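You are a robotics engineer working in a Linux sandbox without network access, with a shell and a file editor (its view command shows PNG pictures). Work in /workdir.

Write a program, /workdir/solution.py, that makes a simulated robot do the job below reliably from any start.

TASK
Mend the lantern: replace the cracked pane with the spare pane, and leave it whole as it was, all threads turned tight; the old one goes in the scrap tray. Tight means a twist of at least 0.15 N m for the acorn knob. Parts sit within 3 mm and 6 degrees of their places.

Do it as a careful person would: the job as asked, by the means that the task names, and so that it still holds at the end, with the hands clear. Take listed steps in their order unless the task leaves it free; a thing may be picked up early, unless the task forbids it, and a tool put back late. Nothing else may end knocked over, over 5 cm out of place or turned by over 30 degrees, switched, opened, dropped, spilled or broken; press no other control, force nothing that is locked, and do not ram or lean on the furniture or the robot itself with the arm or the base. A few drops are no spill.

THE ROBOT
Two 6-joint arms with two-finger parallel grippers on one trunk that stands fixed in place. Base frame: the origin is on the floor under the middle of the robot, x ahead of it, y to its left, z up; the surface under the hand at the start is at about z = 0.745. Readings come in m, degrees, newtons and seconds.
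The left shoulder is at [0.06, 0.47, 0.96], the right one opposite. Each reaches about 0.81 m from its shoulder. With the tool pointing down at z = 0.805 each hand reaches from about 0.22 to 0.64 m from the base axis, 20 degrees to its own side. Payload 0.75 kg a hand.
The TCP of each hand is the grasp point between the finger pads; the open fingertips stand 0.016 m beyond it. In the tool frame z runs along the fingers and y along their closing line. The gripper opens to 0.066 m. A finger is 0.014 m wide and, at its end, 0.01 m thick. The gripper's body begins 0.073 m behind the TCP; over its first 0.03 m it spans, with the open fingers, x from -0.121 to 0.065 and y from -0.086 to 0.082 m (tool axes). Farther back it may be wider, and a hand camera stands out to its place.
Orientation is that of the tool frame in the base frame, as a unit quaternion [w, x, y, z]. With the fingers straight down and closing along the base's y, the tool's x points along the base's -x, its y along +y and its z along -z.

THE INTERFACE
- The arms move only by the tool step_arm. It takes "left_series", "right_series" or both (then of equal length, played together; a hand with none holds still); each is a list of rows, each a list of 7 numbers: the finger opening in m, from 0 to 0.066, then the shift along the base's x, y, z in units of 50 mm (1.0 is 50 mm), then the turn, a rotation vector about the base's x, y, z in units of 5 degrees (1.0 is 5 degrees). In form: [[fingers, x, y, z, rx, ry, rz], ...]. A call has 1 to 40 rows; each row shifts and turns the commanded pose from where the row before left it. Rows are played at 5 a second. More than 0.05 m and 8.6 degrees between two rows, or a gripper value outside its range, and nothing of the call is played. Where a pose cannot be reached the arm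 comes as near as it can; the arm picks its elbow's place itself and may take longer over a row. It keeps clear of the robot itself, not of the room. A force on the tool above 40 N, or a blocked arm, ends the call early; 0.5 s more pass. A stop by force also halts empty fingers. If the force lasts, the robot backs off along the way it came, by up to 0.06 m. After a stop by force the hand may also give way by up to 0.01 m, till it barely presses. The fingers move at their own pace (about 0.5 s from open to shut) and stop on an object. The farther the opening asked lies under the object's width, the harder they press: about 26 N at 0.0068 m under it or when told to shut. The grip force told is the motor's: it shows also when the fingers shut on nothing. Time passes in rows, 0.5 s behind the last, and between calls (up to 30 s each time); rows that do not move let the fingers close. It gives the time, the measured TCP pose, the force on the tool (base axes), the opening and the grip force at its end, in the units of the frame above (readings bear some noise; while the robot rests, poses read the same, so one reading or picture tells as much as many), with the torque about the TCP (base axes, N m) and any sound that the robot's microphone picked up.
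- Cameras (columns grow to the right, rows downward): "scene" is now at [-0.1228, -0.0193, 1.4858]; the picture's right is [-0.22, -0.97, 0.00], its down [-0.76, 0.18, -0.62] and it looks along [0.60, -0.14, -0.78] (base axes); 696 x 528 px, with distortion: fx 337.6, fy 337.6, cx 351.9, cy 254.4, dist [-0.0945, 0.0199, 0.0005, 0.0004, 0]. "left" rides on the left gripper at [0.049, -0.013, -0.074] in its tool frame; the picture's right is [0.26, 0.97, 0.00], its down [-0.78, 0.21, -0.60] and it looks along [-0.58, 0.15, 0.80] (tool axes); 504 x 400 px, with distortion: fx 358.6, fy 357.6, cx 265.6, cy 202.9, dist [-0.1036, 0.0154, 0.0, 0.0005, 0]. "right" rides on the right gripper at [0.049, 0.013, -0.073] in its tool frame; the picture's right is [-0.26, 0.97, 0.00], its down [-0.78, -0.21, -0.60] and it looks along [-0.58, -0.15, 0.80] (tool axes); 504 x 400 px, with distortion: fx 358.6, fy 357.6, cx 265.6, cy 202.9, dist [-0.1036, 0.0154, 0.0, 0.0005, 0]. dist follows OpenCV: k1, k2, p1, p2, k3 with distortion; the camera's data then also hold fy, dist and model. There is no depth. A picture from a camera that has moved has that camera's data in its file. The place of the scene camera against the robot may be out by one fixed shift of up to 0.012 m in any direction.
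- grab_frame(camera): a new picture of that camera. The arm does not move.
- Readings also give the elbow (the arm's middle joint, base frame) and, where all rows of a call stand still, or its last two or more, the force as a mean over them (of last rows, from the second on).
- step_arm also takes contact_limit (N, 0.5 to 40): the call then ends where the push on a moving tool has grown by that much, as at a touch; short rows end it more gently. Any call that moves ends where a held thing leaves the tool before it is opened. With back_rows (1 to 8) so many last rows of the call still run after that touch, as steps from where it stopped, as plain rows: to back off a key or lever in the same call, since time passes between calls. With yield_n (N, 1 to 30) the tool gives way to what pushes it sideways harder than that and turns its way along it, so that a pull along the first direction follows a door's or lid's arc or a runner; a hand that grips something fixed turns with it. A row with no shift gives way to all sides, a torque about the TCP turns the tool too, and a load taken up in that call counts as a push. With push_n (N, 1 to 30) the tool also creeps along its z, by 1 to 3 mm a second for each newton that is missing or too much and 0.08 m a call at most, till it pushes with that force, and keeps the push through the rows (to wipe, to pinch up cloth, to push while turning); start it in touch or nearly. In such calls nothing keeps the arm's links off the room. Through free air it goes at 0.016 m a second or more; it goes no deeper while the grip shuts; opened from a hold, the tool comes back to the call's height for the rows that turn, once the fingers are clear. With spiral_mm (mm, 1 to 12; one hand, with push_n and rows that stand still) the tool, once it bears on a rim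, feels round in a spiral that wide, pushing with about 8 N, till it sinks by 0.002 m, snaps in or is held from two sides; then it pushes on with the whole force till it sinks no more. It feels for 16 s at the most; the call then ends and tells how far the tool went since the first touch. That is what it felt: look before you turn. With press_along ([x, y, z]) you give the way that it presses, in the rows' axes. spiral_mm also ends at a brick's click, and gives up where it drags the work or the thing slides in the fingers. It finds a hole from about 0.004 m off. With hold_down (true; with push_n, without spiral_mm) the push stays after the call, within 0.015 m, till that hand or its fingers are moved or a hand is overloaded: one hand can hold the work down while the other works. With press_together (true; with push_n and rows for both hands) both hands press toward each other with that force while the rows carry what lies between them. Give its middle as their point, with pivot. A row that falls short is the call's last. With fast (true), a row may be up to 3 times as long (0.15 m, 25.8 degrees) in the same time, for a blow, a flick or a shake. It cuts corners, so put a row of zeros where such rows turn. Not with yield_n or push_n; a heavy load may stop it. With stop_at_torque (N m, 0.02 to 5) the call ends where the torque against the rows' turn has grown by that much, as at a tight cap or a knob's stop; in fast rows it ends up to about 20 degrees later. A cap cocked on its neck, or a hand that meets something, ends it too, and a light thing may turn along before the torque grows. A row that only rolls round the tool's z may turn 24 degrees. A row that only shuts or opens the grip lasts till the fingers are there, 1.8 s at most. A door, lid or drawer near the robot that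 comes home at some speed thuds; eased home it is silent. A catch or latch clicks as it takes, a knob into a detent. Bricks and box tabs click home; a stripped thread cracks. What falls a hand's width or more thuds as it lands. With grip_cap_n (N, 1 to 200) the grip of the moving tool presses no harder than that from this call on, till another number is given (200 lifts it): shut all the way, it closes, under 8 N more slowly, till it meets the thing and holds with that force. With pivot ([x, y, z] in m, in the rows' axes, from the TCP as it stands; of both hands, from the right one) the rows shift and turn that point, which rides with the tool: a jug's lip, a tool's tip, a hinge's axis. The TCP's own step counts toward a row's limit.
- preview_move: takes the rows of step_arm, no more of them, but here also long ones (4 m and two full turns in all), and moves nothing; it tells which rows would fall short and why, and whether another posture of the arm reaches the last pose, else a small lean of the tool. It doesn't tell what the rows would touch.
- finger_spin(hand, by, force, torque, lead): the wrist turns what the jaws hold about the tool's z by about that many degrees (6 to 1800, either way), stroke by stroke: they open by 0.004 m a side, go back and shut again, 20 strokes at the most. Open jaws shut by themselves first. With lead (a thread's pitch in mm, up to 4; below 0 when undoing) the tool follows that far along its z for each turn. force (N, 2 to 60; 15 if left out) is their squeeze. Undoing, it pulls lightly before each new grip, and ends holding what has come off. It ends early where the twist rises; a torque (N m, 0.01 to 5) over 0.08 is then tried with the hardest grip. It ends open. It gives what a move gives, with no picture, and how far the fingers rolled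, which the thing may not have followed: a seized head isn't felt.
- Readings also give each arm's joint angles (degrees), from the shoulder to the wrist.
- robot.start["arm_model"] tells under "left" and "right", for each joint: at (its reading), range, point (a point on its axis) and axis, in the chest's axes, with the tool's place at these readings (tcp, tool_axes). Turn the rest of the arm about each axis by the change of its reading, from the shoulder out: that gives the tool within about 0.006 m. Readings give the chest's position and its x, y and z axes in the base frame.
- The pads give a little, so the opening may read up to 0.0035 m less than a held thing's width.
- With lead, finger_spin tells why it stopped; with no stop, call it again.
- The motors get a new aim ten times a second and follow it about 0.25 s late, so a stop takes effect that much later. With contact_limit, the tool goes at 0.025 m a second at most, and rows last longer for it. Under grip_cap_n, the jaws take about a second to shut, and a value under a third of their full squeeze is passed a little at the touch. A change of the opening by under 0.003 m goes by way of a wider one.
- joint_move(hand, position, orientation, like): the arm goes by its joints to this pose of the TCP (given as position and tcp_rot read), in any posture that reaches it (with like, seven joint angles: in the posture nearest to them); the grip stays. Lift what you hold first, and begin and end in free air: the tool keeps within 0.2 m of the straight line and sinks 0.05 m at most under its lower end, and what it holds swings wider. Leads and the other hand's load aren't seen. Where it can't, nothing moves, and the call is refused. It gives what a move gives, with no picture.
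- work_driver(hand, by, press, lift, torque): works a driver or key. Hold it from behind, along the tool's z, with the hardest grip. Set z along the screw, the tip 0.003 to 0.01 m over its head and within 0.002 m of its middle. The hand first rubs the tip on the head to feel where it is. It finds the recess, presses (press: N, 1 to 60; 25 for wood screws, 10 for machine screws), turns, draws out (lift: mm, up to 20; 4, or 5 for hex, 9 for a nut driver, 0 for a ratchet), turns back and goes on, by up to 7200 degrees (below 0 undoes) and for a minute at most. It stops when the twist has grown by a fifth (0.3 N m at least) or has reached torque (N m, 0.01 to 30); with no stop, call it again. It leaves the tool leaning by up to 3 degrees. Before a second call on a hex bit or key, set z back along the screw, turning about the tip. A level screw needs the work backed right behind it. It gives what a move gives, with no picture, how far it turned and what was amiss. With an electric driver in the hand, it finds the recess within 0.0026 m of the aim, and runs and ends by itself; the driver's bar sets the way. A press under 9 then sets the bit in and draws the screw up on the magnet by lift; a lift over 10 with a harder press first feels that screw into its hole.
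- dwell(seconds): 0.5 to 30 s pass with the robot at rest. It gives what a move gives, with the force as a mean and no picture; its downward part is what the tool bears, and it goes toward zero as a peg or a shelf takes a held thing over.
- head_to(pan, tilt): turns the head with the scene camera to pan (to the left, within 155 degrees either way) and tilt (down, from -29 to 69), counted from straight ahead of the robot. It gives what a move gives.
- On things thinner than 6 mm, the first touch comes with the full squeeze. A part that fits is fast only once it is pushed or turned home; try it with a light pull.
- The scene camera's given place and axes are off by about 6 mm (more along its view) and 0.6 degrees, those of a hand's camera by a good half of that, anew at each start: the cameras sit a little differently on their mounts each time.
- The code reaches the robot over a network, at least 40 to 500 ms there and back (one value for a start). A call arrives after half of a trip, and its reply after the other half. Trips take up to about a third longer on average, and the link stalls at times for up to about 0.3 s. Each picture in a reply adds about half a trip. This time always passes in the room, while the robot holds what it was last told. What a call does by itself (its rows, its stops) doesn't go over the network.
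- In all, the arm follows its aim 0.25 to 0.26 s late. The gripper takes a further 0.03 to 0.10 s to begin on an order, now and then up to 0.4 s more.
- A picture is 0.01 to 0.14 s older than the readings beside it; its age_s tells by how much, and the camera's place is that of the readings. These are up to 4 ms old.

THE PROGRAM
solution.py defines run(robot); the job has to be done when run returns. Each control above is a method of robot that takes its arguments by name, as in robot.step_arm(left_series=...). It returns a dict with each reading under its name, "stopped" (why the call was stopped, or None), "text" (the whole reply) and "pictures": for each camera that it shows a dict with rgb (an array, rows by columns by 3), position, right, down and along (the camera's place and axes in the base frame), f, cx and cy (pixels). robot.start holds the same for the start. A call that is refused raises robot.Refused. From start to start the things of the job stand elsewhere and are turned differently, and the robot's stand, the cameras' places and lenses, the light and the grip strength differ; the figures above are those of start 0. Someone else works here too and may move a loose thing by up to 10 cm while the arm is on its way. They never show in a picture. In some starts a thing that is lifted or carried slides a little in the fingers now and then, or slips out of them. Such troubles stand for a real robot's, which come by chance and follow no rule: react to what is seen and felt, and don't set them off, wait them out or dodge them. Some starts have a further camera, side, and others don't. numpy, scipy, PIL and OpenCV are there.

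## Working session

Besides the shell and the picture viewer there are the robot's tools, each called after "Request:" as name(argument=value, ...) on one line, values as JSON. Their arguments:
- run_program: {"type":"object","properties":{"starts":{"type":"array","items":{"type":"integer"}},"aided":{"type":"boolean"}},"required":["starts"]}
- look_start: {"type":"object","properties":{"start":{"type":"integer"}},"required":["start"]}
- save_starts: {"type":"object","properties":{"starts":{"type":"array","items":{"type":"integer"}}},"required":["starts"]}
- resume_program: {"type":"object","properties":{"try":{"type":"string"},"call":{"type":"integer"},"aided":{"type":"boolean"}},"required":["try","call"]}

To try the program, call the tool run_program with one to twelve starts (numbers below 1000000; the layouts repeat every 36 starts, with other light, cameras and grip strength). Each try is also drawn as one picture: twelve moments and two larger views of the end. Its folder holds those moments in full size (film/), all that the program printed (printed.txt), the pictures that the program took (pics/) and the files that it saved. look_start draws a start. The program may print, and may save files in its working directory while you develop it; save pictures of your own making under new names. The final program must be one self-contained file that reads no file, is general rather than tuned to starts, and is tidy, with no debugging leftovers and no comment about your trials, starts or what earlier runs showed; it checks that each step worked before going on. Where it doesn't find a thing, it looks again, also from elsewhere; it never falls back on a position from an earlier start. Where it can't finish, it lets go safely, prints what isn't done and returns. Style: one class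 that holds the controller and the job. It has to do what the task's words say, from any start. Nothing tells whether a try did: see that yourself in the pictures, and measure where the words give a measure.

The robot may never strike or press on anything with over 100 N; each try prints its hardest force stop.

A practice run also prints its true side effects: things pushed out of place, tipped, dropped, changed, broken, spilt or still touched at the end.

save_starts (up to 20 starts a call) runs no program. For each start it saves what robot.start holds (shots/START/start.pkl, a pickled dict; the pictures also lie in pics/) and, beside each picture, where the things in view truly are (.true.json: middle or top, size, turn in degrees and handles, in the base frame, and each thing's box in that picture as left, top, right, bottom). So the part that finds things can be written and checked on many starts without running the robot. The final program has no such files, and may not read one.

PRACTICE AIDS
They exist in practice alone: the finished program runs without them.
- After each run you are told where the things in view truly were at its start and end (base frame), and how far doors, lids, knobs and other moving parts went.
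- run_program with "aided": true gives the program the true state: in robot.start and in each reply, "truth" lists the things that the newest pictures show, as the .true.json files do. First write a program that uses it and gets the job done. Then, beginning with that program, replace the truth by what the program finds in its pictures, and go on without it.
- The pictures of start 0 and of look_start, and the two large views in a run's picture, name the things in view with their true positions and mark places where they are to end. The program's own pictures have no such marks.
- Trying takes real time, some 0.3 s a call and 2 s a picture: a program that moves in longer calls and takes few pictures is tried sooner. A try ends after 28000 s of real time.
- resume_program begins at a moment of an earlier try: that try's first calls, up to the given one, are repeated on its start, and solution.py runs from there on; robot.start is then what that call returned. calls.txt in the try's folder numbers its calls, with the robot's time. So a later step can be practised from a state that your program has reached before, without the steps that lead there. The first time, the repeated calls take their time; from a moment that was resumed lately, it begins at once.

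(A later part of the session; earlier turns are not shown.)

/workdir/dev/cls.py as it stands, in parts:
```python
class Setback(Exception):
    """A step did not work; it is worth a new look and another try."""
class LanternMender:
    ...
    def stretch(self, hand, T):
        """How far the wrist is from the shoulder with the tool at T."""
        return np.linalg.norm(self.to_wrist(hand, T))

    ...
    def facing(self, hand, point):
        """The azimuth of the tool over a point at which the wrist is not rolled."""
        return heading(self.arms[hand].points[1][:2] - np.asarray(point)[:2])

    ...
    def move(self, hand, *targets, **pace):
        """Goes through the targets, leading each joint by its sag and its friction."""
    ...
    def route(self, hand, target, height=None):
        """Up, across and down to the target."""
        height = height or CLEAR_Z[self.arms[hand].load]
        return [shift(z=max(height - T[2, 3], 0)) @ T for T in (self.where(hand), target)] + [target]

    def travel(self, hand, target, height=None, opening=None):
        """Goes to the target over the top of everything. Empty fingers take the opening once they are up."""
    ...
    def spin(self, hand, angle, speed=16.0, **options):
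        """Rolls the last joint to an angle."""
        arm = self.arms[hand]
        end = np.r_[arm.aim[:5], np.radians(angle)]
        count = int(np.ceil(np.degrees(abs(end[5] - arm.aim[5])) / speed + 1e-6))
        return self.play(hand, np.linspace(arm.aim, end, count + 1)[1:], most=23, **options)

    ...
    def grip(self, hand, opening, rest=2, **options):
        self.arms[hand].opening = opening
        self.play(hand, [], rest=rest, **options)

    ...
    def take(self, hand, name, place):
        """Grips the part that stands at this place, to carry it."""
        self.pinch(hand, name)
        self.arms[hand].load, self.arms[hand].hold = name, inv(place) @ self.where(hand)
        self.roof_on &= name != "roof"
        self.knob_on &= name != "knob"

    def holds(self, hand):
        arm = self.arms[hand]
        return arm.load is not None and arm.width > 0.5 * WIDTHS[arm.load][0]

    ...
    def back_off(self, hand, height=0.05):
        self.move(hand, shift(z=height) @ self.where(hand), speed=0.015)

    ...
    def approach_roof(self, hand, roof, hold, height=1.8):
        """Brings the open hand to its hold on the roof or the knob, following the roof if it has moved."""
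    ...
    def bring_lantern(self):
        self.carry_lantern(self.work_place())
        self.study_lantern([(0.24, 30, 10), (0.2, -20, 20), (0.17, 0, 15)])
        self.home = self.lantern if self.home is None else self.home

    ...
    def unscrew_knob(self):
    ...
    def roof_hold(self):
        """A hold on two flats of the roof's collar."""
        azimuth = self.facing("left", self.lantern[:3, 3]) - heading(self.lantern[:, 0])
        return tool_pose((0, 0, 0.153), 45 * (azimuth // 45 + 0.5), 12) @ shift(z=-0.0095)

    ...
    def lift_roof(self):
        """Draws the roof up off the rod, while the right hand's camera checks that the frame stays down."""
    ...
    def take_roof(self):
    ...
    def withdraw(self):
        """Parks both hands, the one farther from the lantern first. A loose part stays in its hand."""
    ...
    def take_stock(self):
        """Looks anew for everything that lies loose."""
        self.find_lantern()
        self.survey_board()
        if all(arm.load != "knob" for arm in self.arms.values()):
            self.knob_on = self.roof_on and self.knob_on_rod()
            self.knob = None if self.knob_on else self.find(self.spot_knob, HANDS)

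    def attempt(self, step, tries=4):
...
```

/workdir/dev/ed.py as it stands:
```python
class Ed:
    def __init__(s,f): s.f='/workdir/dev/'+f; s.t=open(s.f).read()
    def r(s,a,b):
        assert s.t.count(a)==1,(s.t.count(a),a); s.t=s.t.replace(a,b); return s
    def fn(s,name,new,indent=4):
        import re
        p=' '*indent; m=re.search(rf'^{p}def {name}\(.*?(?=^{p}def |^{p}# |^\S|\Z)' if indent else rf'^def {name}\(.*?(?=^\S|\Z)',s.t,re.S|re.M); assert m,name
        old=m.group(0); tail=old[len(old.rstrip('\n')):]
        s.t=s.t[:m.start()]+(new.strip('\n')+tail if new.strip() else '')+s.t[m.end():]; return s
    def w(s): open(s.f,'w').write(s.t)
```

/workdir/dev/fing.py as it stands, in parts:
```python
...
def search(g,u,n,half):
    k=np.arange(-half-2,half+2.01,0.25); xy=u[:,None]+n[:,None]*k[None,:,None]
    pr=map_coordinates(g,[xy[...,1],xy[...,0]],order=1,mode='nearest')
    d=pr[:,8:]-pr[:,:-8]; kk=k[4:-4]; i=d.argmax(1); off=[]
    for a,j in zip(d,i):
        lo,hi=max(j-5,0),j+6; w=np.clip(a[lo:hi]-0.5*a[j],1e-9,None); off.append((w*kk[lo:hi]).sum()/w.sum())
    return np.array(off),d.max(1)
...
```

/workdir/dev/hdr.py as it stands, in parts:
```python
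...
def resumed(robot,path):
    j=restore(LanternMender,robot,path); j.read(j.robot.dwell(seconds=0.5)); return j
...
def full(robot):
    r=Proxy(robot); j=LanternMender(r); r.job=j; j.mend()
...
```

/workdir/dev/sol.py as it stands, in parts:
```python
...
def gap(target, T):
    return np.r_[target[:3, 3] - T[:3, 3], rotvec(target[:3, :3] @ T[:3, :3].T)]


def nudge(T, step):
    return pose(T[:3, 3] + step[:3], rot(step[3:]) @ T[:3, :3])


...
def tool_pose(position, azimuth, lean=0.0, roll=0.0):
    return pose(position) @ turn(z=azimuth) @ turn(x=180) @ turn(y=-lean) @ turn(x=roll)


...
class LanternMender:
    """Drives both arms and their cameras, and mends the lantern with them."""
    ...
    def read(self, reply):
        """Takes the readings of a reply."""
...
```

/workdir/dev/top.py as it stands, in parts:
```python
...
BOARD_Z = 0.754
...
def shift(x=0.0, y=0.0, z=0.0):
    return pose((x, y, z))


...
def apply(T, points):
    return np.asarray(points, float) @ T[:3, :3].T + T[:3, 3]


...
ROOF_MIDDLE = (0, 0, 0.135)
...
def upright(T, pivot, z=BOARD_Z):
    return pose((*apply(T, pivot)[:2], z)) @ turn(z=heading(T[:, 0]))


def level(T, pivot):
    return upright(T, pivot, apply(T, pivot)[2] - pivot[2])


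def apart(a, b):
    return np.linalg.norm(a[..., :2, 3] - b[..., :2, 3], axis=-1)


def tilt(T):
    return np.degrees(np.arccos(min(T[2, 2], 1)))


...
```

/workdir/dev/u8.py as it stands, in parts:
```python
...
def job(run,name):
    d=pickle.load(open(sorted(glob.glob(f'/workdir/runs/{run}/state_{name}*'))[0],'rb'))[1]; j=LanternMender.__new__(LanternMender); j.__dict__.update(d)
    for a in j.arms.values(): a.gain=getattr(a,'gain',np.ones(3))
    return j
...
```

View /workdir/dev/a.png

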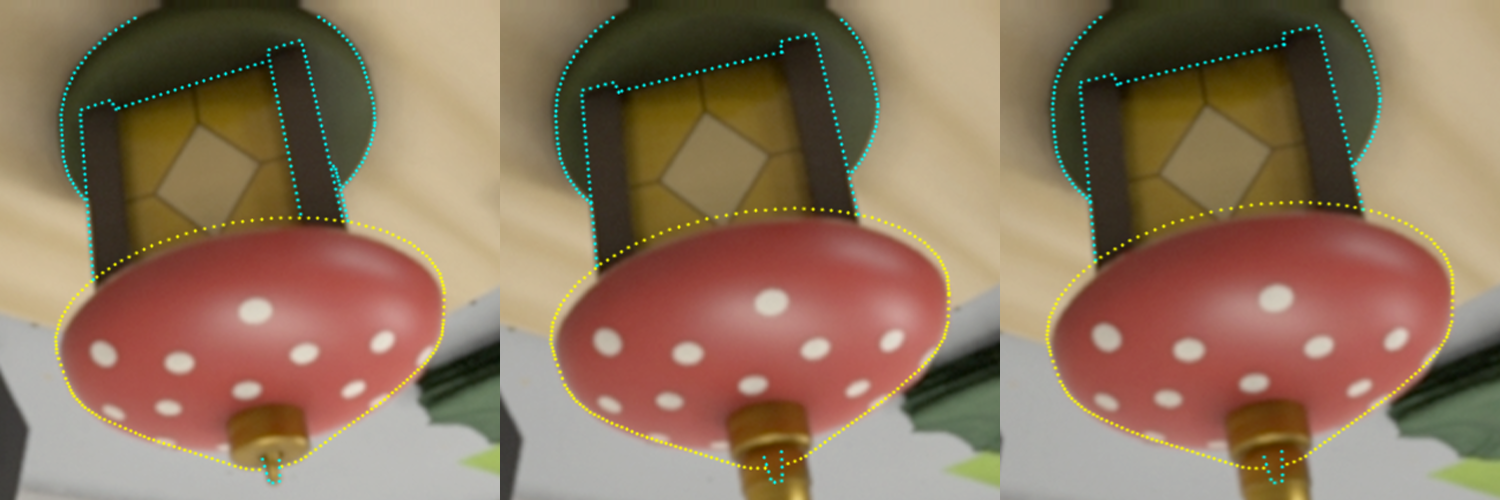

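```bash
cd /workdir/dev; cat > e.py <<'EOF'
from ed import Ed
e=Ed('cls.py')
e.r('''        if quality < 0.45:
            raise Setback("the frame is not seen under the roof")''','''        if quality < 0.3:
            raise Setback("the frame is not seen under the roof")''')
e.r('''            arm.opening = opening
        self.move(hand, *self.route(hand, target, height))
''','''            arm.opening = opening
        if self.path(hand, self.route(hand, target, height)) is None:
            self.move(hand, above)
            self.spin(hand, 0)
        self.move(hand, *self.route(hand, target, height))
''')
e.w()
EOF
python3 e.py; ./mk; cat > u9.py <<'EOF'
from u8 import *
from proxy import brief
run='050_start33'; j=job(run,'fit_roof'); rng=np.random.default_rng(0); n=b1=b2=0
for hand,s in (('left',1),('right',-1)):
  a=j.arms[hand]; q0=a.q.copy(); P=(0.3,0.33*s,1.04); park=tool_pose(P,j.facing(hand,P))
  for i in range(150):
    a.q=q0; p=(rng.uniform(.27,.55),s*rng.uniform(-.1,.3),rng.uniform(.78,.98)); T=tool_pose(p,j.facing(hand,p)+rng.uniform(-135,135),rng.choice([0,0,12,30,48,-32]))
    if j.stretch(hand,T)>.59: continue
    path=j.path(hand,j.route(hand,T))
    if path is None: continue
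    a.q=path[-1].copy()
    if abs(a.q[3])<.2: a.q[5]=rng.choice([-2.8,2.8])
    n+=1
    if j.path(hand,j.route(hand,park)) is None:
        b1+=1; up=j.path(hand,j.route(hand,park)[:1])
        if up is None: print('no up',np.degrees(a.q).round()); b2+=1; continue
        a.q=up[-1].copy(); a.q[5]=0
        if j.path(hand,j.route(hand,park)) is None: b2+=1; print('still',np.degrees(a.q).round())
  a.q=q0
print(n,b1,b2)
EOF
python3 u9.py
```

```text
207 24 0
```

```bash
cd /workdir/dev; cat > e.py <<'EOF'
from ed import Ed
e=Ed('top.py')
e.r('''def level(T, pivot):
    return upright(T, pivot, apply(T, pivot)[2] - pivot[2])''','''def level(T, pivot):
    return upright(T, pivot, apply(T, pivot)[2] - pivot[2]) if tilt(T) < 6 else T''')
e.w()
e=Ed('cls.py')
e.r("lambda T: tilt(T) < 25 and","lambda T: tilt(T) < (50 if self.sightings else 25) and")
e.r('''            self.roof_on = apply(roof, ROOF_MIDDLE)[2] > BOARD_Z + 0.09
            if self.roof_on:
                self.lantern = upright(roof, ROOF_MIDDLE)
                return
            self.roof = roof
''','''            self.roof_on = self.roof is None or (abs(roof[2, 3] - BOARD_Z) < 0.007 and tilt(roof) < 5 and apart(roof, self.lantern) < 0.12)
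            if self.roof_on:
                self.lantern = upright(roof, ROOF_MIDDLE)
                return
            self.roof = roof
            if self.roof_in_way():
                return
''')
e.r('''        self.roof_on &= name != "roof"
''','''        if name == "roof":
            self.roof_on, self.roof = False, place
''')
e.r('''    def remove_roof(self):
        hand, arm = "left", self.arms["left"]
        if self.roof_on:
            self.lift_roof()
''','''    def roof_in_way(self):
        """Whether the loose roof lies on the frame or close against it."""
        return not self.roof_on and not self.holds("left") and apart(self.roof @ shift(*ROOF_MIDDLE), self.lantern) < 0.14

    def remove_roof(self):
        hand, arm = "left", self.arms["left"]
        if self.roof_on:
            self.lift_roof()
        if self.roof_in_way():
            self.take(hand, "roof", self.approach_roof(hand, level(self.roof, ROOF_MIDDLE), self.roof_hold()))
            self.back_off(hand, 0.06)
''')
e.r('''            if not self.holds(hand):
                self.take_roof()
''','''            if self.roof_in_way():
                self.remove_roof()
            if not self.holds(hand):
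                self.take_roof()
''')
e.r('''        if self.knob_on:
            self.unscrew_knob()
''','''        if self.knob_on:
            if apart(self.lantern, self.placings[-1]) > 0.04:
                self.bring_lantern()
            self.unscrew_knob()
''')
e.w()
EOF
python3 e.py; ./mk; cd /workdir; cat > solution.py <<'EOF'
import sys; sys.path.insert(0,'/workdir/dev')
from hdr import *
def run(robot):
    j=resumed(robot,'/workdir/runs/050_start22/state_fit_roof_353.pkl')
    for dx,dy in [(0.004,0.008),(0.02,0.035),(0.04,0.06),(0.05,0.1)]:
        j.take_roof()
        j.travel('left',shift(dx,dy,0.11)@j.lantern@j.arms['left'].hold)
        j.arms['left'].load=None; j.grip('left',0.05); j.robot.dwell(seconds=2)
        j.withdraw(); j.take_stock()
        if not j.attempt(j.remove_roof): break
EOF
```

```text
(no output)
```

Request:
resume_program(try="050_start22", call=353, aided=true)

```text
start 22: the program crashed; ended at 603 s after 3 calls; force stops 0; side effects: none; picture: runs/051_start22/film.png
truly, at the start (base frame, m): lantern frame middle [0.358, 0.068, 0.838], turned -68.0 degrees; spare pane middle [0.452, -0.097, 0.8], turned -87.0 degrees; yellow pane middle [0.373, 0.032, 0.814], turned 22.0 degrees; blue pane middle [0.343, 0.105, 0.814], turned -158.0 degrees; toadstool roof middle [0.358, 0.068, 0.887], turned -68.0 degrees; acorn knob middle [0.358, 0.068, 0.928], turned -68.0 degrees; cracked pane middle [0.322, 0.054, 0.814], turned -68.0 degrees; scrap tray top [0.334, -0.169, 0.758], turned -87.0 degrees; scrap tray middle [0.334, -0.169, 0.763], turned -87.0 degrees; lantern project board middle [0.409, 0.016, 0.756], turned -87.0 degrees; folded green t-shirt middle [0.407, 0.455, 0.776], turned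 -89.0 degrees; lantern leaflet middle [0.735, -0.206, 0.878], turned -86.0 degrees; folded green t-shirt middle [0.417, 0.459, 0.755], turned -91.0 degrees
truly, at the end (base frame, m): lantern frame middle [0.35, 0.061, 0.838], turned -115.0 degrees; spare pane middle [0.321, 0.084, 0.885], turned -107.0 degrees; yellow pane middle [0.334, 0.026, 0.814], turned -25.0 degrees; green pane middle [0.386, 0.045, 0.814], turned 65.0 degrees; blue pane middle [0.366, 0.097, 0.814], turned 155.0 degrees; candle sleeve middle [0.35, 0.062, 0.798], turned -113.0 degrees; toadstool roof middle [0.462, 0.219, 0.779], turned -116.0 degrees; acorn knob middle [0.297, 0.242, 0.77], turned 174.0 degrees; cracked pane middle [0.323, -0.17, 0.759], turned -86.0 degrees; scrap tray top [0.334, -0.169, 0.758], turned -87.0 degrees; lantern project board middle [0.409, 0.015, 0.756], turned -87.0 degrees; scrap tray middle [0.334, -0.169, 0.763], turned -87.0 degrees; purple t-shirt middle [0.431, -0.488, 0.783]; laundry tray middle [0.427, -0.48, 0.772], turned -90.0 degrees; folded green t-shirt middle [0.407, 0.455, 0.776], turned -89.0 degrees; folded green t-shirt middle [0.417, 0.459, 0.755], turned -91.0 degrees
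Traceback (most recent call last):
  File "solution.py", line 6, in run
    j.take_roof()
    ~~~~~~~~~~~^^
  File "/workdir/dev/sol.py", line 1404, in take_roof
    self.lantern = self.see_frame([self.look_at(hand, apply(self.lantern, (0, 0, 0.1)), 0.2, 0, 12)], GLAZED_FRAME)
                   ~~~~~~~~~~~~~~^^^^^^^^^^^^^^^^^^^^^^^^^^^^^^^^^^^^^^^^^^^^^^^^^^^^^^^^^^^^^^^^^^^^^^^^^^^^^^^^^^
  File "/workdir/dev/sol.py", line 918, in see_frame
    raise Setback("the frame is not where it was")
sol.Setback: the frame is not where it was
```

```bash
cd /workdir; grep -h '^==\|^!!\|TRUE' runs/051*/trace.txt | sed -E 's/\| spare pane[^|]*//; s/\| acorn.*//' | cut -c1-150
```

```text
(no output)
```

```bash
cd /workdir; cat > dev/inject.py <<'EOF'
import os,re
from hdr import *
def inject(plan):
    n=int(re.search(r'start(\d+)',os.getcwd()).group(1)) if 'start' in os.getcwd() else None
    print('CWD',os.getcwd(),file=sys.stderr)
    if n not in plan: return
    load,k,f=plan[n]; travel=LanternMender.travel; seen=[0]
    def g(s,hand,target,height=None,opening=None):
        if s.arms[hand].load==load and s.holds(hand):
            seen[0]+=1
            if seen[0]==k:
                a,b,_=s.route(hand,target,height); s.move(hand,a,nudge(a,gap(b,a)*f)); s.grip(hand,0.05,rest=6); s.grip(hand,0.0,rest=4)
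                raise Setback(f'injected drop of {load} {k} {f}')
        return travel(s,hand,target,height,opening)
    LanternMender.travel=g
EOF
cat > solution.py <<'EOF'
import os
def run(robot):
    print(os.getcwd(), [k for k in robot.start], os.listdir('.'))
EOF
```

```text
(no output)
```

Request:
run_program(starts=[100], aided=true)

```text
start 100: the program ran to its end; ended at 0 s after 0 calls; force stops 0; side effects: none; picture: runs/052_start100/film.png
truly, at the start (base frame, m): lantern frame middle [0.429, 0.072, 0.838], turned -99.0 degrees; spare pane middle [0.448, -0.138, 0.8], turned -89.0 degrees; yellow pane middle [0.423, 0.033, 0.814], turned -9.0 degrees; blue pane middle [0.435, 0.11, 0.814], turned 171.0 degrees; toadstool roof middle [0.429, 0.072, 0.887], turned -99.0 degrees; acorn knob middle [0.429, 0.072, 0.928], turned -99.0 degrees; cracked pane middle [0.391, 0.078, 0.814], turned -99.0 degrees; scrap tray top [0.345, -0.153, 0.758], turned -176.0 degrees; scrap tray middle [0.345, -0.153, 0.763], turned -176.0 degrees; lantern project board middle [0.41, -0.023, 0.756], turned -89.0 degrees; lantern leaflet middle [0.723, -0.209, 0.878], turned -89.0 degrees; folded green t-shirt middle [0.407, 0.405, 0.776], turned -89.0 degrees
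truly, at the end (base frame, m): lantern frame middle [0.429, 0.072, 0.838], turned -99.0 degrees; spare pane middle [0.448, -0.138, 0.8], turned -89.0 degrees; yellow pane middle [0.423, 0.033, 0.814], turned -9.0 degrees; blue pane middle [0.435, 0.11, 0.814], turned 171.0 degrees; toadstool roof middle [0.429, 0.072, 0.887], turned -99.0 degrees; acorn knob middle [0.429, 0.072, 0.928], turned -99.0 degrees; cracked pane middle [0.391, 0.078, 0.814], turned -99.0 degrees; scrap tray top [0.345, -0.153, 0.758], turned -176.0 degrees; scrap tray middle [0.345, -0.153, 0.763], turned -176.0 degrees; lantern project board middle [0.41, -0.023, 0.756], turned -89.0 degrees; lantern leaflet middle [0.723, -0.209, 0.878], turned -89.0 degrees; folded green t-shirt middle [0.407, 0.405, 0.776], turned -89.0 degrees
/workdir/runs/052_start100 ['stopped', 'text', 't', 'left_position', 'left_tcp_rot', 'left_ft_force', 'left_ft_torque', 'left_grip_width', 'left_grip_force', 'left_joint angles', 'left_elbow', 'right_position', 'right_tcp_rot', 'right_ft_force', 'right_ft_torque', 'right_grip_width', 'right_grip_force', 'right_joint angles', 'right_elbow', 'chest position', 'chest axes', 'head pan, tilt', 'truth', 'pictures', 'arm_model'] ['.link', 'solution.py', 'printed.txt', 'pics']
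```

```bash
cd /workdir; sed -i "/print('CWD'/d" dev/inject.py; cat > solution.py <<'EOF'
import sys; sys.path.insert(0,'/workdir/dev')
from inject import *
def run(robot):
    inject({101:('roof',1,0.05),102:('roof',1,0.2),103:('roof',1,0.4),104:('roof',2,0.35),105:('roof',2,0.7),106:('roof',2,0.9),
            107:('knob',1,0.0),108:('knob',1,0.25),109:('knob',1,0.6),110:('knob',2,0.1),111:('knob',2,0.6),112:('knob',2,0.95)})
    full(robot)
EOF
cat > dev/fin <<'EOF'
#!/usr/bin/env python3
# usage: fin RUNPREFIX : setbacks with the true poses after them
import sys,glob,re
for d in sorted(glob.glob(f'/workdir/runs/{sys.argv[1]}*')):
    L=open(d+'/trace.txt').read().split('\n'); print('---',d.split('/')[-1],[l for l in L if l.startswith(('Not done','The lantern'))])
    for i,l in enumerate(L):
        if l.startswith('!!'):
            t=' '.join(x.split(' ',1)[1] for x in L[i+1].replace('   TRUE ','').split(' | ') if re.search('frame|roof|knob',x)) if 'TRUE' in L[i+1] else ''
            print(re.sub(r"Setback\('|'\)|stopped in row \d+ \(\w+ hand\): |; the commanded.*?one",'',l)[3:125],'\n      ',t)
EOF
chmod +x dev/fin
```

```text
(no output)
```

Request:
run_program(starts=[101,102,103,104,105,106,107,108,109,110,111,112], aided=true)

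```text
start 101: the program ran to its end; ended at 590 s after 371 calls; force stops 0; side effects: none; picture: runs/053_start101/film.png
truly, at the start (base frame, m): lantern frame middle [0.446, 0.074, 0.838], turned -110.0 degrees; spare pane middle [0.445, -0.195, 0.8], turned -89.0 degrees; yellow pane middle [0.433, 0.037, 0.814], turned -20.0 degrees; blue pane middle [0.46, 0.11, 0.814], turned 160.0 degrees; toadstool roof middle [0.446, 0.074, 0.887], turned -110.0 degrees; acorn knob middle [0.446, 0.074, 0.928], turned -110.0 degrees; cracked pane middle [0.41, 0.087, 0.814], turned -110.0 degrees; scrap tray top [0.349, -0.224, 0.758], turned 94.0 degrees; lantern project board middle [0.407, -0.08, 0.756], turned -89.0 degrees; scrap tray middle [0.349, -0.224, 0.763], turned 94.0 degrees; folded green t-shirt middle [0.407, 0.355, 0.776], turned -89.0 degrees; folded green t-shirt middle [0.417, 0.359, 0.755], turned -91.0 degrees
truly, at the end (base frame, m): lantern frame middle [0.328, -0.006, 0.838], turned -122.0 degrees; spare pane middle [0.445, -0.195, 0.8], turned -89.0 degrees; yellow pane middle [0.307, -0.039, 0.814], turned -32.0 degrees; green pane middle [0.361, -0.027, 0.814], turned 58.0 degrees; blue pane middle [0.349, 0.027, 0.814], turned 148.0 degrees; toadstool roof middle [0.385, 0.061, 0.831], turned -121.0 degrees; acorn knob middle [0.343, 0.171, 0.77], turned 157.0 degrees; cracked pane middle [0.295, 0.015, 0.814], turned -122.0 degrees; scrap tray top [0.349, -0.224, 0.758], turned 94.0 degrees; folded green t-shirt middle [0.407, 0.355, 0.776], turned -89.0 degrees; scrap tray middle [0.349, -0.224, 0.763], turned 94.0 degrees; folded green t-shirt middle [0.417, 0.359, 0.755], turned -91.0 degrees; half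 moon middle [0.372, 0.553, 0.751], turned -65.0 degrees; purple t-shirt middle [0.431, -0.588, 0.783]; lantern project board middle [0.407, -0.081, 0.756], turned -89.0 degrees; laundry tray middle [0.427, -0.58, 0.772], turned -90.0 degrees

start 102: the program ran to its end; ended at 585 s after 342 calls; force stops 0; side effects: none; picture: runs/053_start102/film.png
truly, at the start (base frame, m): lantern frame middle [0.526, 0.151, 0.838], turned -56.0 degrees; spare pane middle [0.554, -0.105, 0.8], turned -90.0 degrees; green pane middle [0.558, 0.172, 0.814], turned 124.0 degrees; blue pane middle [0.504, 0.183, 0.814], turned -146.0 degrees; toadstool roof middle [0.526, 0.151, 0.887], turned -56.0 degrees; acorn knob middle [0.526, 0.151, 0.928], turned -56.0 degrees; cracked pane middle [0.493, 0.129, 0.814], turned -56.0 degrees; scrap tray top [0.436, -0.075, 0.758], turned -55.0 degrees; folded green t-shirt middle [0.507, 0.456, 0.776], turned -89.0 degrees; folded green t-shirt middle [0.517, 0.46, 0.755], turned -91.0 degrees; scrap tray middle [0.436, -0.075, 0.763], turned -55.0 degrees; lantern project board middle [0.517, 0.01, 0.756], turned -90.0 degrees; sign letter a middle [0.387, 0.647, 0.751], turned -70.0 degrees; half moon middle [0.472, 0.653, 0.751], turned -65.0 degrees
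truly, at the end (base frame, m): lantern frame middle [0.452, 0.092, 0.838], turned -121.0 degrees; spare pane middle [0.554, -0.105, 0.8], turned -90.0 degrees; yellow pane middle [0.432, 0.058, 0.814], turned -30.0 degrees; green pane middle [0.485, 0.072, 0.814], turned 59.0 degrees; blue pane middle [0.472, 0.125, 0.814], turned 150.0 degrees; candle sleeve middle [0.452, 0.092, 0.798], turned -121.0 degrees; toadstool roof middle [0.557, 0.269, 0.782], turned 16.0 degrees; acorn knob middle [0.408, 0.258, 0.77], turned 141.0 degrees; cracked pane middle [0.418, 0.111, 0.814], turned -121.0 degrees; scrap tray top [0.436, -0.077, 0.758], turned -55.0 degrees; folded green t-shirt middle [0.504, 0.465, 0.776], turned -80.0 degrees; folded green t-shirt middle [0.519, 0.464, 0.755], turned -89.0 degrees; purple t-shirt middle [0.531, -0.488, 0.783]; laundry tray middle [0.527, -0.48, 0.772], turned -90.0 degrees; scrap tray middle [0.436, -0.077, 0.763], turned -55.0 degrees; sign letter a middle [0.387, 0.647, 0.751], turned -70.0 degrees

start 103: the program ran to its end; ended at 629 s after 296 calls; force stops 0; side effects: lantern knob is still touched; picture: runs/053_start103/film.png
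truly, at the start (base frame, m): lantern frame middle [0.455, 0.079, 0.838], turned -83.0 degrees; spare pane middle [0.493, -0.141, 0.8], turned -95.0 degrees; yellow pane middle [0.46, 0.04, 0.814], turned 7.0 degrees; green pane middle [0.494, 0.083, 0.814], turned 97.0 degrees; blue pane middle [0.451, 0.118, 0.814], turned -173.0 degrees; toadstool roof middle [0.455, 0.079, 0.887], turned -83.0 degrees; acorn knob middle [0.455, 0.079, 0.928], turned -83.0 degrees; cracked pane middle [0.417, 0.074, 0.814], turned -83.0 degrees; scrap tray top [0.366, -0.195, 0.758], turned -95.0 degrees; scrap tray middle [0.366, -0.195, 0.763], turned -95.0 degrees; lantern project board middle [0.466, -0.023, 0.756], turned -95.0 degrees; folded green t-shirt middle [0.457, 0.405, 0.776], turned -89.0 degrees; folded green t-shirt middle [0.467, 0.409, 0.755], turned -91.0 degrees
truly, at the end (base frame, m): lantern frame middle [0.39, 0.055, 0.838], turned -119.0 degrees; spare pane middle [0.493, -0.141, 0.8], turned -95.0 degrees; blue pane middle [0.41, 0.089, 0.814], turned 151.0 degrees; toadstool roof middle [0.39, 0.055, 0.887], turned -119.0 degrees; acorn knob middle [0.377, 0.231, 0.771], turned 158.0 degrees; cracked pane middle [0.356, 0.074, 0.814], turned -119.0 degrees; scrap tray top [0.366, -0.195, 0.758], turned -95.0 degrees; folded green t-shirt middle [0.457, 0.405, 0.776], turned -89.0 degrees; folded green t-shirt middle [0.467, 0.409, 0.755], turned -91.0 degrees; lantern project board middle [0.466, -0.023, 0.756], turned -95.0 degrees; scrap tray middle [0.366, -0.195, 0.763], turned -95.0 degrees; purple t-shirt middle [0.481, -0.538, 0.783]; laundry tray middle [0.477, -0.53, 0.772], turned -90.0 degrees

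start 104: the program ran to its end; ended at 1196 s after 782 calls; force stops 0; side effects: none; picture: runs/053_start104/film.png
truly, at the start (base frame, m): lantern frame middle [0.435, 0.092, 0.838], turned -133.0 degrees; spare pane middle [0.479, -0.133, 0.8], turned -90.0 degrees; yellow pane middle [0.408, 0.064, 0.814], turned -43.0 degrees; blue pane middle [0.461, 0.121, 0.814], turned 137.0 degrees; toadstool roof middle [0.435, 0.092, 0.887], turned -133.0 degrees; acorn knob middle [0.435, 0.092, 0.928], turned -133.0 degrees; cracked pane middle [0.406, 0.119, 0.814], turned -133.0 degrees; scrap tray top [0.357, -0.197, 0.758], turned -90.0 degrees; scrap tray middle [0.357, -0.197, 0.763], turned -90.0 degrees; lantern project board middle [0.443, -0.018, 0.756], turned -90.0 degrees; folded green t-shirt middle [0.457, 0.405, 0.776], turned -89.0 degrees
truly, at the end (base frame, m): lantern frame middle [0.437, 0.096, 0.838], turned -130.0 degrees; spare pane middle [0.407, 0.12, 0.814], turned -130.0 degrees; blue pane middle [0.463, 0.126, 0.814], turned 140.0 degrees; toadstool roof middle [0.437, 0.095, 0.887], turned -129.0 degrees; acorn knob middle [0.437, 0.096, 0.928], turned 102.0 degrees; cracked pane middle [0.348, -0.21, 0.759], turned 164.0 degrees; scrap tray top [0.356, -0.196, 0.758], turned -90.0 degrees; folded green t-shirt middle [0.457, 0.405, 0.776], turned -89.0 degrees; scrap tray middle [0.356, -0.196, 0.763], turned -90.0 degrees; folded green t-shirt middle [0.467, 0.41, 0.755], turned -91.0 degrees; purple t-shirt middle [0.481, -0.538, 0.783]; laundry tray middle [0.477, -0.53, 0.772], turned -90.0 degrees; sign letter a middle [0.337, 0.597, 0.751], turned -70.0 degrees; half moon middle [0.422, 0.603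, 0.751], turned -65.0 degrees; lantern project board middle [0.442, -0.017, 0.756], turned -90.0 degrees

start 105: the program ran to its end; ended at 255 s after 154 calls; force stops 0; side effects: none; picture: runs/053_start105/film.png
truly, at the start (base frame, m): lantern frame middle [0.507, 0.106, 0.838], turned -106.0 degrees; spare pane middle [0.484, -0.16, 0.8], turned -92.0 degrees; blue pane middle [0.517, 0.144, 0.814], turned 164.0 degrees; toadstool roof middle [0.507, 0.106, 0.887], turned -106.0 degrees; acorn knob middle [0.507, 0.106, 0.928], turned -106.0 degrees; cracked pane middle [0.469, 0.117, 0.814], turned -106.0 degrees; scrap tray top [0.361, -0.112, 0.758], turned 160.0 degrees; scrap tray middle [0.361, -0.112, 0.763], turned 160.0 degrees; lantern project board middle [0.451, -0.044, 0.756], turned -92.0 degrees; folded green t-shirt middle [0.457, 0.405, 0.776], turned -89.0 degrees; folded green t-shirt middle [0.467, 0.409, 0.755], turned -91.0 degrees
truly, at the end (base frame, m): lantern frame middle [0.507, 0.106, 0.838], turned -106.0 degrees; spare pane middle [0.484, -0.16, 0.8], turned -92.0 degrees; blue pane middle [0.517, 0.144, 0.814], turned 164.0 degrees; toadstool roof middle [0.507, 0.106, 0.887], turned -106.0 degrees; acorn knob middle [0.507, 0.106, 0.928], turned -106.0 degrees; cracked pane middle [0.469, 0.117, 0.814], turned -106.0 degrees; scrap tray top [0.361, -0.112, 0.758], turned 160.0 degrees; folded green t-shirt middle [0.457, 0.405, 0.776], turned -89.0 degrees; folded green t-shirt middle [0.467, 0.409, 0.755], turned -91.0 degrees; scrap tray middle [0.361, -0.112, 0.763], turned 160.0 degrees; purple t-shirt middle [0.481, -0.538, 0.783]; laundry tray middle [0.477, -0.53, 0.772],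 turned -90.0 degrees; sign letter a middle [0.337, 0.597, 0.751], turned -70.0 degrees; half moon middle [0.422, 0.603, 0.751], turned -65.0 degrees; lantern project board middle [0.451, -0.044, 0.756], turned -92.0 degrees

start 106: the program ran to its end; ended at 805 s after 472 calls; force stops 0; side effects: none; picture: runs/053_start106/film.png
truly, at the start (base frame, m): lantern frame middle [0.417, 0.099, 0.838], turned -139.0 degrees; spare pane middle [0.498, -0.145, 0.8], turned -93.0 degrees; yellow pane middle [0.387, 0.073, 0.814], turned -49.0 degrees; blue pane middle [0.446, 0.124, 0.814], turned 131.0 degrees; toadstool roof middle [0.417, 0.099, 0.887], turned -139.0 degrees; acorn knob middle [0.417, 0.099, 0.928], turned -139.0 degrees; cracked pane middle [0.391, 0.128, 0.814], turned -139.0 degrees; scrap tray top [0.373, -0.203, 0.758], turned -93.0 degrees; scrap tray middle [0.373, -0.203, 0.763], turned -93.0 degrees; lantern project board middle [0.468, -0.028, 0.756], turned -93.0 degrees; folded green t-shirt middle [0.457, 0.405, 0.776], turned -89.0 degrees; folded green t-shirt middle [0.467, 0.409, 0.755], turned -91.0 degrees
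truly, at the end (base frame, m): lantern frame middle [0.392, 0.053, 0.838], turned -114.0 degrees; spare pane middle [0.357, 0.068, 0.814], turned -115.0 degrees; yellow pane middle [0.376, 0.017, 0.814], turned -25.0 degrees; green pane middle [0.427, 0.037, 0.814], turned 66.0 degrees; blue pane middle [0.408, 0.088, 0.814], turned 155.0 degrees; toadstool roof middle [0.437, 0.127, 0.831], turned -105.0 degrees; acorn knob middle [0.361, 0.238, 0.77], turned 136.0 degrees; cracked pane middle [0.366, -0.216, 0.759], turned 162.0 degrees; scrap tray top [0.373, -0.203, 0.758], turned -93.0 degrees; folded green t-shirt middle [0.457, 0.405, 0.776], turned -89.0 degrees; scrap tray middle [0.373, -0.203, 0.763], turned -93.0 degrees; folded green t-shirt middle [0.467, 0.409, 0.755], turned -91.0 degrees; purple t-shirt middle [0.481, -0.538, 0.783]; laundry tray middle [0.477, -0.53, 0.772], turned -90.0 degrees; half moon middle [0.422, 0.603, 0.751], turned -65.0 degrees

start 107: the program ran to its end; ended at 562 s after 328 calls; force stops 0; side effects: none; picture: runs/053_start107/film.png
truly, at the start (base frame, m): lantern frame middle [0.36, -0.002, 0.838], turned -46.0 degrees; spare pane middle [0.458, -0.182, 0.8], turned -88.0 degrees; green pane middle [0.388, 0.026, 0.814], turned 134.0 degrees; blue pane middle [0.333, 0.026, 0.814], turned -136.0 degrees; toadstool roof middle [0.36, -0.002, 0.887], turned -46.0 degrees; acorn knob middle [0.36, -0.002, 0.928], turned -46.0 degrees; scrap tray top [0.354, -0.201, 0.758], turned 8.0 degrees; scrap tray middle [0.354, -0.201, 0.763], turned 8.0 degrees; lantern project board middle [0.418, -0.069, 0.756], turned -88.0 degrees; lantern leaflet middle [0.741, -0.314, 0.878], turned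 -89.0 degrees; purple t-shirt middle [0.431, -0.588, 0.783]; laundry tray middle [0.427, -0.58, 0.772], turned -90.0 degrees; folded green t-shirt middle [0.407, 0.355, 0.776], turned -89.0 degrees
truly, at the end (base frame, m): lantern frame middle [0.336, -0.003, 0.838], turned -116.0 degrees; spare pane middle [0.458, -0.183, 0.8], turned -88.0 degrees; yellow pane middle [0.319, -0.038, 0.814], turned -26.0 degrees; blue pane middle [0.353, 0.033, 0.814], turned 154.0 degrees; toadstool roof middle [0.336, -0.002, 0.887], turned -115.0 degrees; acorn knob middle [0.299, 0.094, 0.766], turned 92.0 degrees; cracked pane middle [0.301, 0.014, 0.814], turned -116.0 degrees; scrap tray top [0.355, -0.202, 0.758], turned 8.0 degrees; folded green t-shirt middle [0.407, 0.355, 0.776], turned -89.0 degrees; scrap tray middle [0.355, -0.202, 0.763], turned 8.0 degrees; purple t-shirt middle [0.431, -0.588, 0.783]; laundry tray middle [0.427, -0.58, 0.772], turned -90.0 degrees; lantern project board middle [0.418, -0.069, 0.756], turned -88.0 degrees

start 108: the program ran to its end; ended at 612 s after 346 calls; force stops 0; side effects: lantern knob on the floor; picture: runs/053_start108/film.png
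truly, at the start (base frame, m): lantern frame middle [0.479, 0.105, 0.838], turned -86.0 degrees; spare pane middle [0.553, -0.094, 0.8], turned -87.0 degrees; yellow pane middle [0.482, 0.066, 0.814], turned 4.0 degrees; blue pane middle [0.476, 0.144, 0.814], turned -176.0 degrees; toadstool roof middle [0.479, 0.105, 0.887], turned -86.0 degrees; acorn knob middle [0.479, 0.105, 0.928], turned -86.0 degrees; cracked pane middle [0.44, 0.102, 0.814], turned -86.0 degrees; scrap tray top [0.434, -0.165, 0.758], turned -87.0 degrees; scrap tray middle [0.434, -0.165, 0.763], turned -87.0 degrees; lantern project board middle [0.511, 0.019, 0.756], turned -87.0 degrees; folded green t-shirt middle [0.507, 0.455, 0.776], turned -89.0 degrees; folded green t-shirt middle [0.517, 0.459, 0.755], turned -91.0 degrees
truly, at the end (base frame, m): lantern frame middle [0.439, 0.054, 0.838], turned -125.0 degrees; spare pane middle [0.553, -0.094, 0.8], turned -87.0 degrees; yellow pane middle [0.416, 0.023, 0.814], turned -35.0 degrees; blue pane middle [0.461, 0.087, 0.814], turned 145.0 degrees; toadstool roof middle [0.438, 0.054, 0.887], turned -124.0 degrees; acorn knob middle [0.118, -0.537, 0.012], turned 91.0 degrees; cracked pane middle [0.407, 0.077, 0.814], turned -125.0 degrees; scrap tray top [0.434, -0.165, 0.758], turned -87.0 degrees; scrap tray middle [0.434, -0.165, 0.763], turned -87.0 degrees; folded green t-shirt middle [0.507, 0.455, 0.776], turned -89.0 degrees; purple t-shirt middle [0.531, -0.488, 0.783]; folded green t-shirt middle [0.517, 0.459, 0.755], turned -91.0 degrees; laundry tray middle [0.527, -0.48, 0.772], turned -90.0 degrees; sign letter a middle [0.387, 0.647, 0.751], turned -70.0 degrees

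start 109: the program ran to its end; ended at 1294 s after 718 calls; force stops 2, the hardest at 54 N; side effects: none; picture: runs/053_start109/film.png
truly, at the start (base frame, m): lantern frame middle [0.412, 0.039, 0.838], turned -89.0 degrees; spare pane middle [0.451, -0.131, 0.8], turned -92.0 degrees; yellow pane middle [0.412, 0.0, 0.814], turned 1.0 degrees; blue pane middle [0.411, 0.078, 0.814], turned -179.0 degrees; toadstool roof middle [0.412, 0.039, 0.887], turned -89.0 degrees; acorn knob middle [0.412, 0.039, 0.928], turned -89.0 degrees; cracked pane middle [0.373, 0.038, 0.814], turned -89.0 degrees; scrap tray top [0.347, -0.134, 0.758], turned -95.0 degrees; scrap tray middle [0.347, -0.134, 0.763], turned -95.0 degrees; lantern project board middle [0.418, -0.015, 0.756], turned -92.0 degrees; folded green t-shirt middle [0.407, 0.455, 0.776], turned -89.0 degrees; folded green t-shirt middle [0.417, 0.459, 0.755], turned -91.0 degrees
truly, at the end (base frame, m): lantern frame middle [0.42, 0.041, 0.838], turned -88.0 degrees; spare pane middle [0.38, 0.041, 0.814], turned -88.0 degrees; blue pane middle [0.418, 0.08, 0.814], turned -178.0 degrees; toadstool roof middle [0.419, 0.041, 0.887], turned -89.0 degrees; acorn knob middle [0.42, 0.041, 0.928], turned 4.0 degrees; cracked pane middle [0.356, -0.153, 0.759], turned -163.0 degrees; scrap tray top [0.348, -0.136, 0.758], turned -95.0 degrees; folded green t-shirt middle [0.407, 0.455, 0.776], turned -89.0 degrees; purple t-shirt middle [0.431, -0.488, 0.783]; laundry tray middle [0.427, -0.48, 0.772], turned -90.0 degrees; scrap tray middle [0.348, -0.136, 0.763], turned -95.0 degrees; lantern project board middle [0.419, -0.016, 0.756], turned -92.0 degrees

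start 110: the program ran to its end; ended at 1232 s after 635 calls; force stops 0; side effects: none; picture: runs/053_start110/film.png
truly, at the start (base frame, m): lantern frame middle [0.434, 0.081, 0.838], turned -97.0 degrees; spare pane middle [0.44, -0.192, 0.8], turned -94.0 degrees; yellow pane middle [0.429, 0.042, 0.814], turned -7.0 degrees; blue pane middle [0.438, 0.12, 0.814], turned 173.0 degrees; toadstool roof middle [0.434, 0.081, 0.887], turned -97.0 degrees; acorn knob middle [0.434, 0.081, 0.928], turned -97.0 degrees; cracked pane middle [0.395, 0.086, 0.814], turned -97.0 degrees; scrap tray top [0.346, -0.202, 0.758], turned -92.0 degrees; scrap tray middle [0.346, -0.202, 0.763], turned -92.0 degrees; lantern project board middle [0.411, -0.075, 0.756], turned -94.0 degrees; folded green t-shirt middle [0.407, 0.355, 0.776], turned -89.0 degrees; folded green t-shirt middle [0.417, 0.359, 0.755], turned -91.0 degrees; lantern leaflet middle [0.717, -0.278, 0.878], turned -93.0 degrees
truly, at the end (base frame, m): lantern frame middle [0.438, 0.082, 0.838], turned -92.0 degrees; spare pane middle [0.399, 0.083, 0.814], turned -92.0 degrees; blue pane middle [0.439, 0.12, 0.814], turned 178.0 degrees; toadstool roof middle [0.438, 0.081, 0.887], turned -92.0 degrees; acorn knob middle [0.438, 0.082, 0.928], turned 153.0 degrees; cracked pane middle [0.35, -0.216, 0.759], turned -160.0 degrees; scrap tray top [0.346, -0.202, 0.758], turned -92.0 degrees; scrap tray middle [0.346, -0.202, 0.763], turned -92.0 degrees; purple t-shirt middle [0.431, -0.588, 0.783]; laundry tray middle [0.427, -0.58, 0.772], turned -90.0 degrees; lantern project board middle [0.41, -0.075, 0.756], turned -94.0 degrees

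start 111: the program ran to its end; ended at 1099 s after 646 calls; force stops 0; side effects: none; picture: runs/053_start111/film.png
truly, at the start (base frame, m): lantern frame middle [0.47, 0.067, 0.838], turned -117.0 degrees; spare pane middle [0.452, -0.102, 0.8], turned -88.0 degrees; blue pane middle [0.487, 0.102, 0.814], turned 153.0 degrees; toadstool roof middle [0.47, 0.067, 0.887], turned -117.0 degrees; acorn knob middle [0.47, 0.067, 0.928], turned -117.0 degrees; cracked pane middle [0.435, 0.084, 0.814], turned -117.0 degrees; scrap tray top [0.333, -0.172, 0.758], turned -88.0 degrees; scrap tray middle [0.333, -0.172, 0.763], turned -88.0 degrees; lantern project board middle [0.411, 0.011, 0.756], turned -88.0 degrees
truly, at the end (base frame, m): lantern frame middle [0.425, 0.069, 0.838], turned -110.0 degrees; spare pane middle [0.389, 0.082, 0.814], turned -111.0 degrees; blue pane middle [0.439, 0.105, 0.814], turned 160.0 degrees; toadstool roof middle [0.425, 0.07, 0.887], turned -109.0 degrees; acorn knob middle [0.519, 0.357, 0.757], turned 134.0 degrees; cracked pane middle [0.326, -0.188, 0.759], turned 165.0 degrees; scrap tray top [0.332, -0.171, 0.758], turned -88.0 degrees; folded green t-shirt middle [0.407, 0.455, 0.776], turned -89.0 degrees; scrap tray middle [0.332, -0.171, 0.763], turned -88.0 degrees; purple t-shirt middle [0.431, -0.488, 0.783]; folded green t-shirt middle [0.417, 0.459, 0.755], turned -91.0 degrees; laundry tray middle [0.427, -0.48, 0.772], turned -90.0 degrees

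start 112: the program ran to its end; ended at 1267 s after 794 calls; force stops 0; side effects: none; picture: runs/053_start112/film.png
truly, at the start (base frame, m): lantern frame middle [0.458, 0.058, 0.838], turned -97.0 degrees; spare pane middle [0.494, -0.17, 0.8], turned -94.0 degrees; yellow pane middle [0.453, 0.019, 0.814], turned -7.0 degrees; blue pane middle [0.463, 0.096, 0.814], turned 173.0 degrees; toadstool roof middle [0.458, 0.058, 0.887], turned -97.0 degrees; acorn knob middle [0.458, 0.058, 0.928], turned -97.0 degrees; cracked pane middle [0.419, 0.063, 0.814], turned -97.0 degrees; scrap tray top [0.368, -0.226, 0.758], turned -94.0 degrees; scrap tray middle [0.368, -0.226, 0.763], turned -94.0 degrees; lantern project board middle [0.466, -0.053, 0.756], turned -94.0 degrees; folded green t-shirt middle [0.457, 0.405, 0.776], turned -89.0 degrees; folded green t-shirt middle [0.467, 0.41, 0.755], turned -91.0 degrees; purple t-shirt middle [0.481, -0.538, 0.783]; laundry tray middle [0.477, -0.53, 0.772], turned -90.0 degrees
truly, at the end (base frame, m): lantern frame middle [0.46, 0.063, 0.838], turned -98.0 degrees; spare pane middle [0.421, 0.068, 0.814], turned -98.0 degrees; blue pane middle [0.465, 0.101, 0.814], turned 172.0 degrees; toadstool roof middle [0.459, 0.063, 0.887], turned -97.0 degrees; acorn knob middle [0.46, 0.063, 0.928], turned -75.0 degrees; cracked pane middle [0.358, -0.242, 0.759], turned 160.0 degrees; scrap tray top [0.368, -0.226, 0.758], turned -94.0 degrees; scrap tray middle [0.368, -0.226, 0.763], turned -94.0 degrees; folded green t-shirt middle [0.457, 0.405, 0.776], turned -89.0 degrees; folded green t-shirt middle [0.467, 0.41, 0.755], turned -91.0 degrees; purple t-shirt middle [0.481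, -0.538, 0.783]; laundry tray middle [0.477, -0.53, 0.772], turned -90.0 degrees; lantern project board middle [0.465, -0.053, 0.756], turned -94.0 degrees
```

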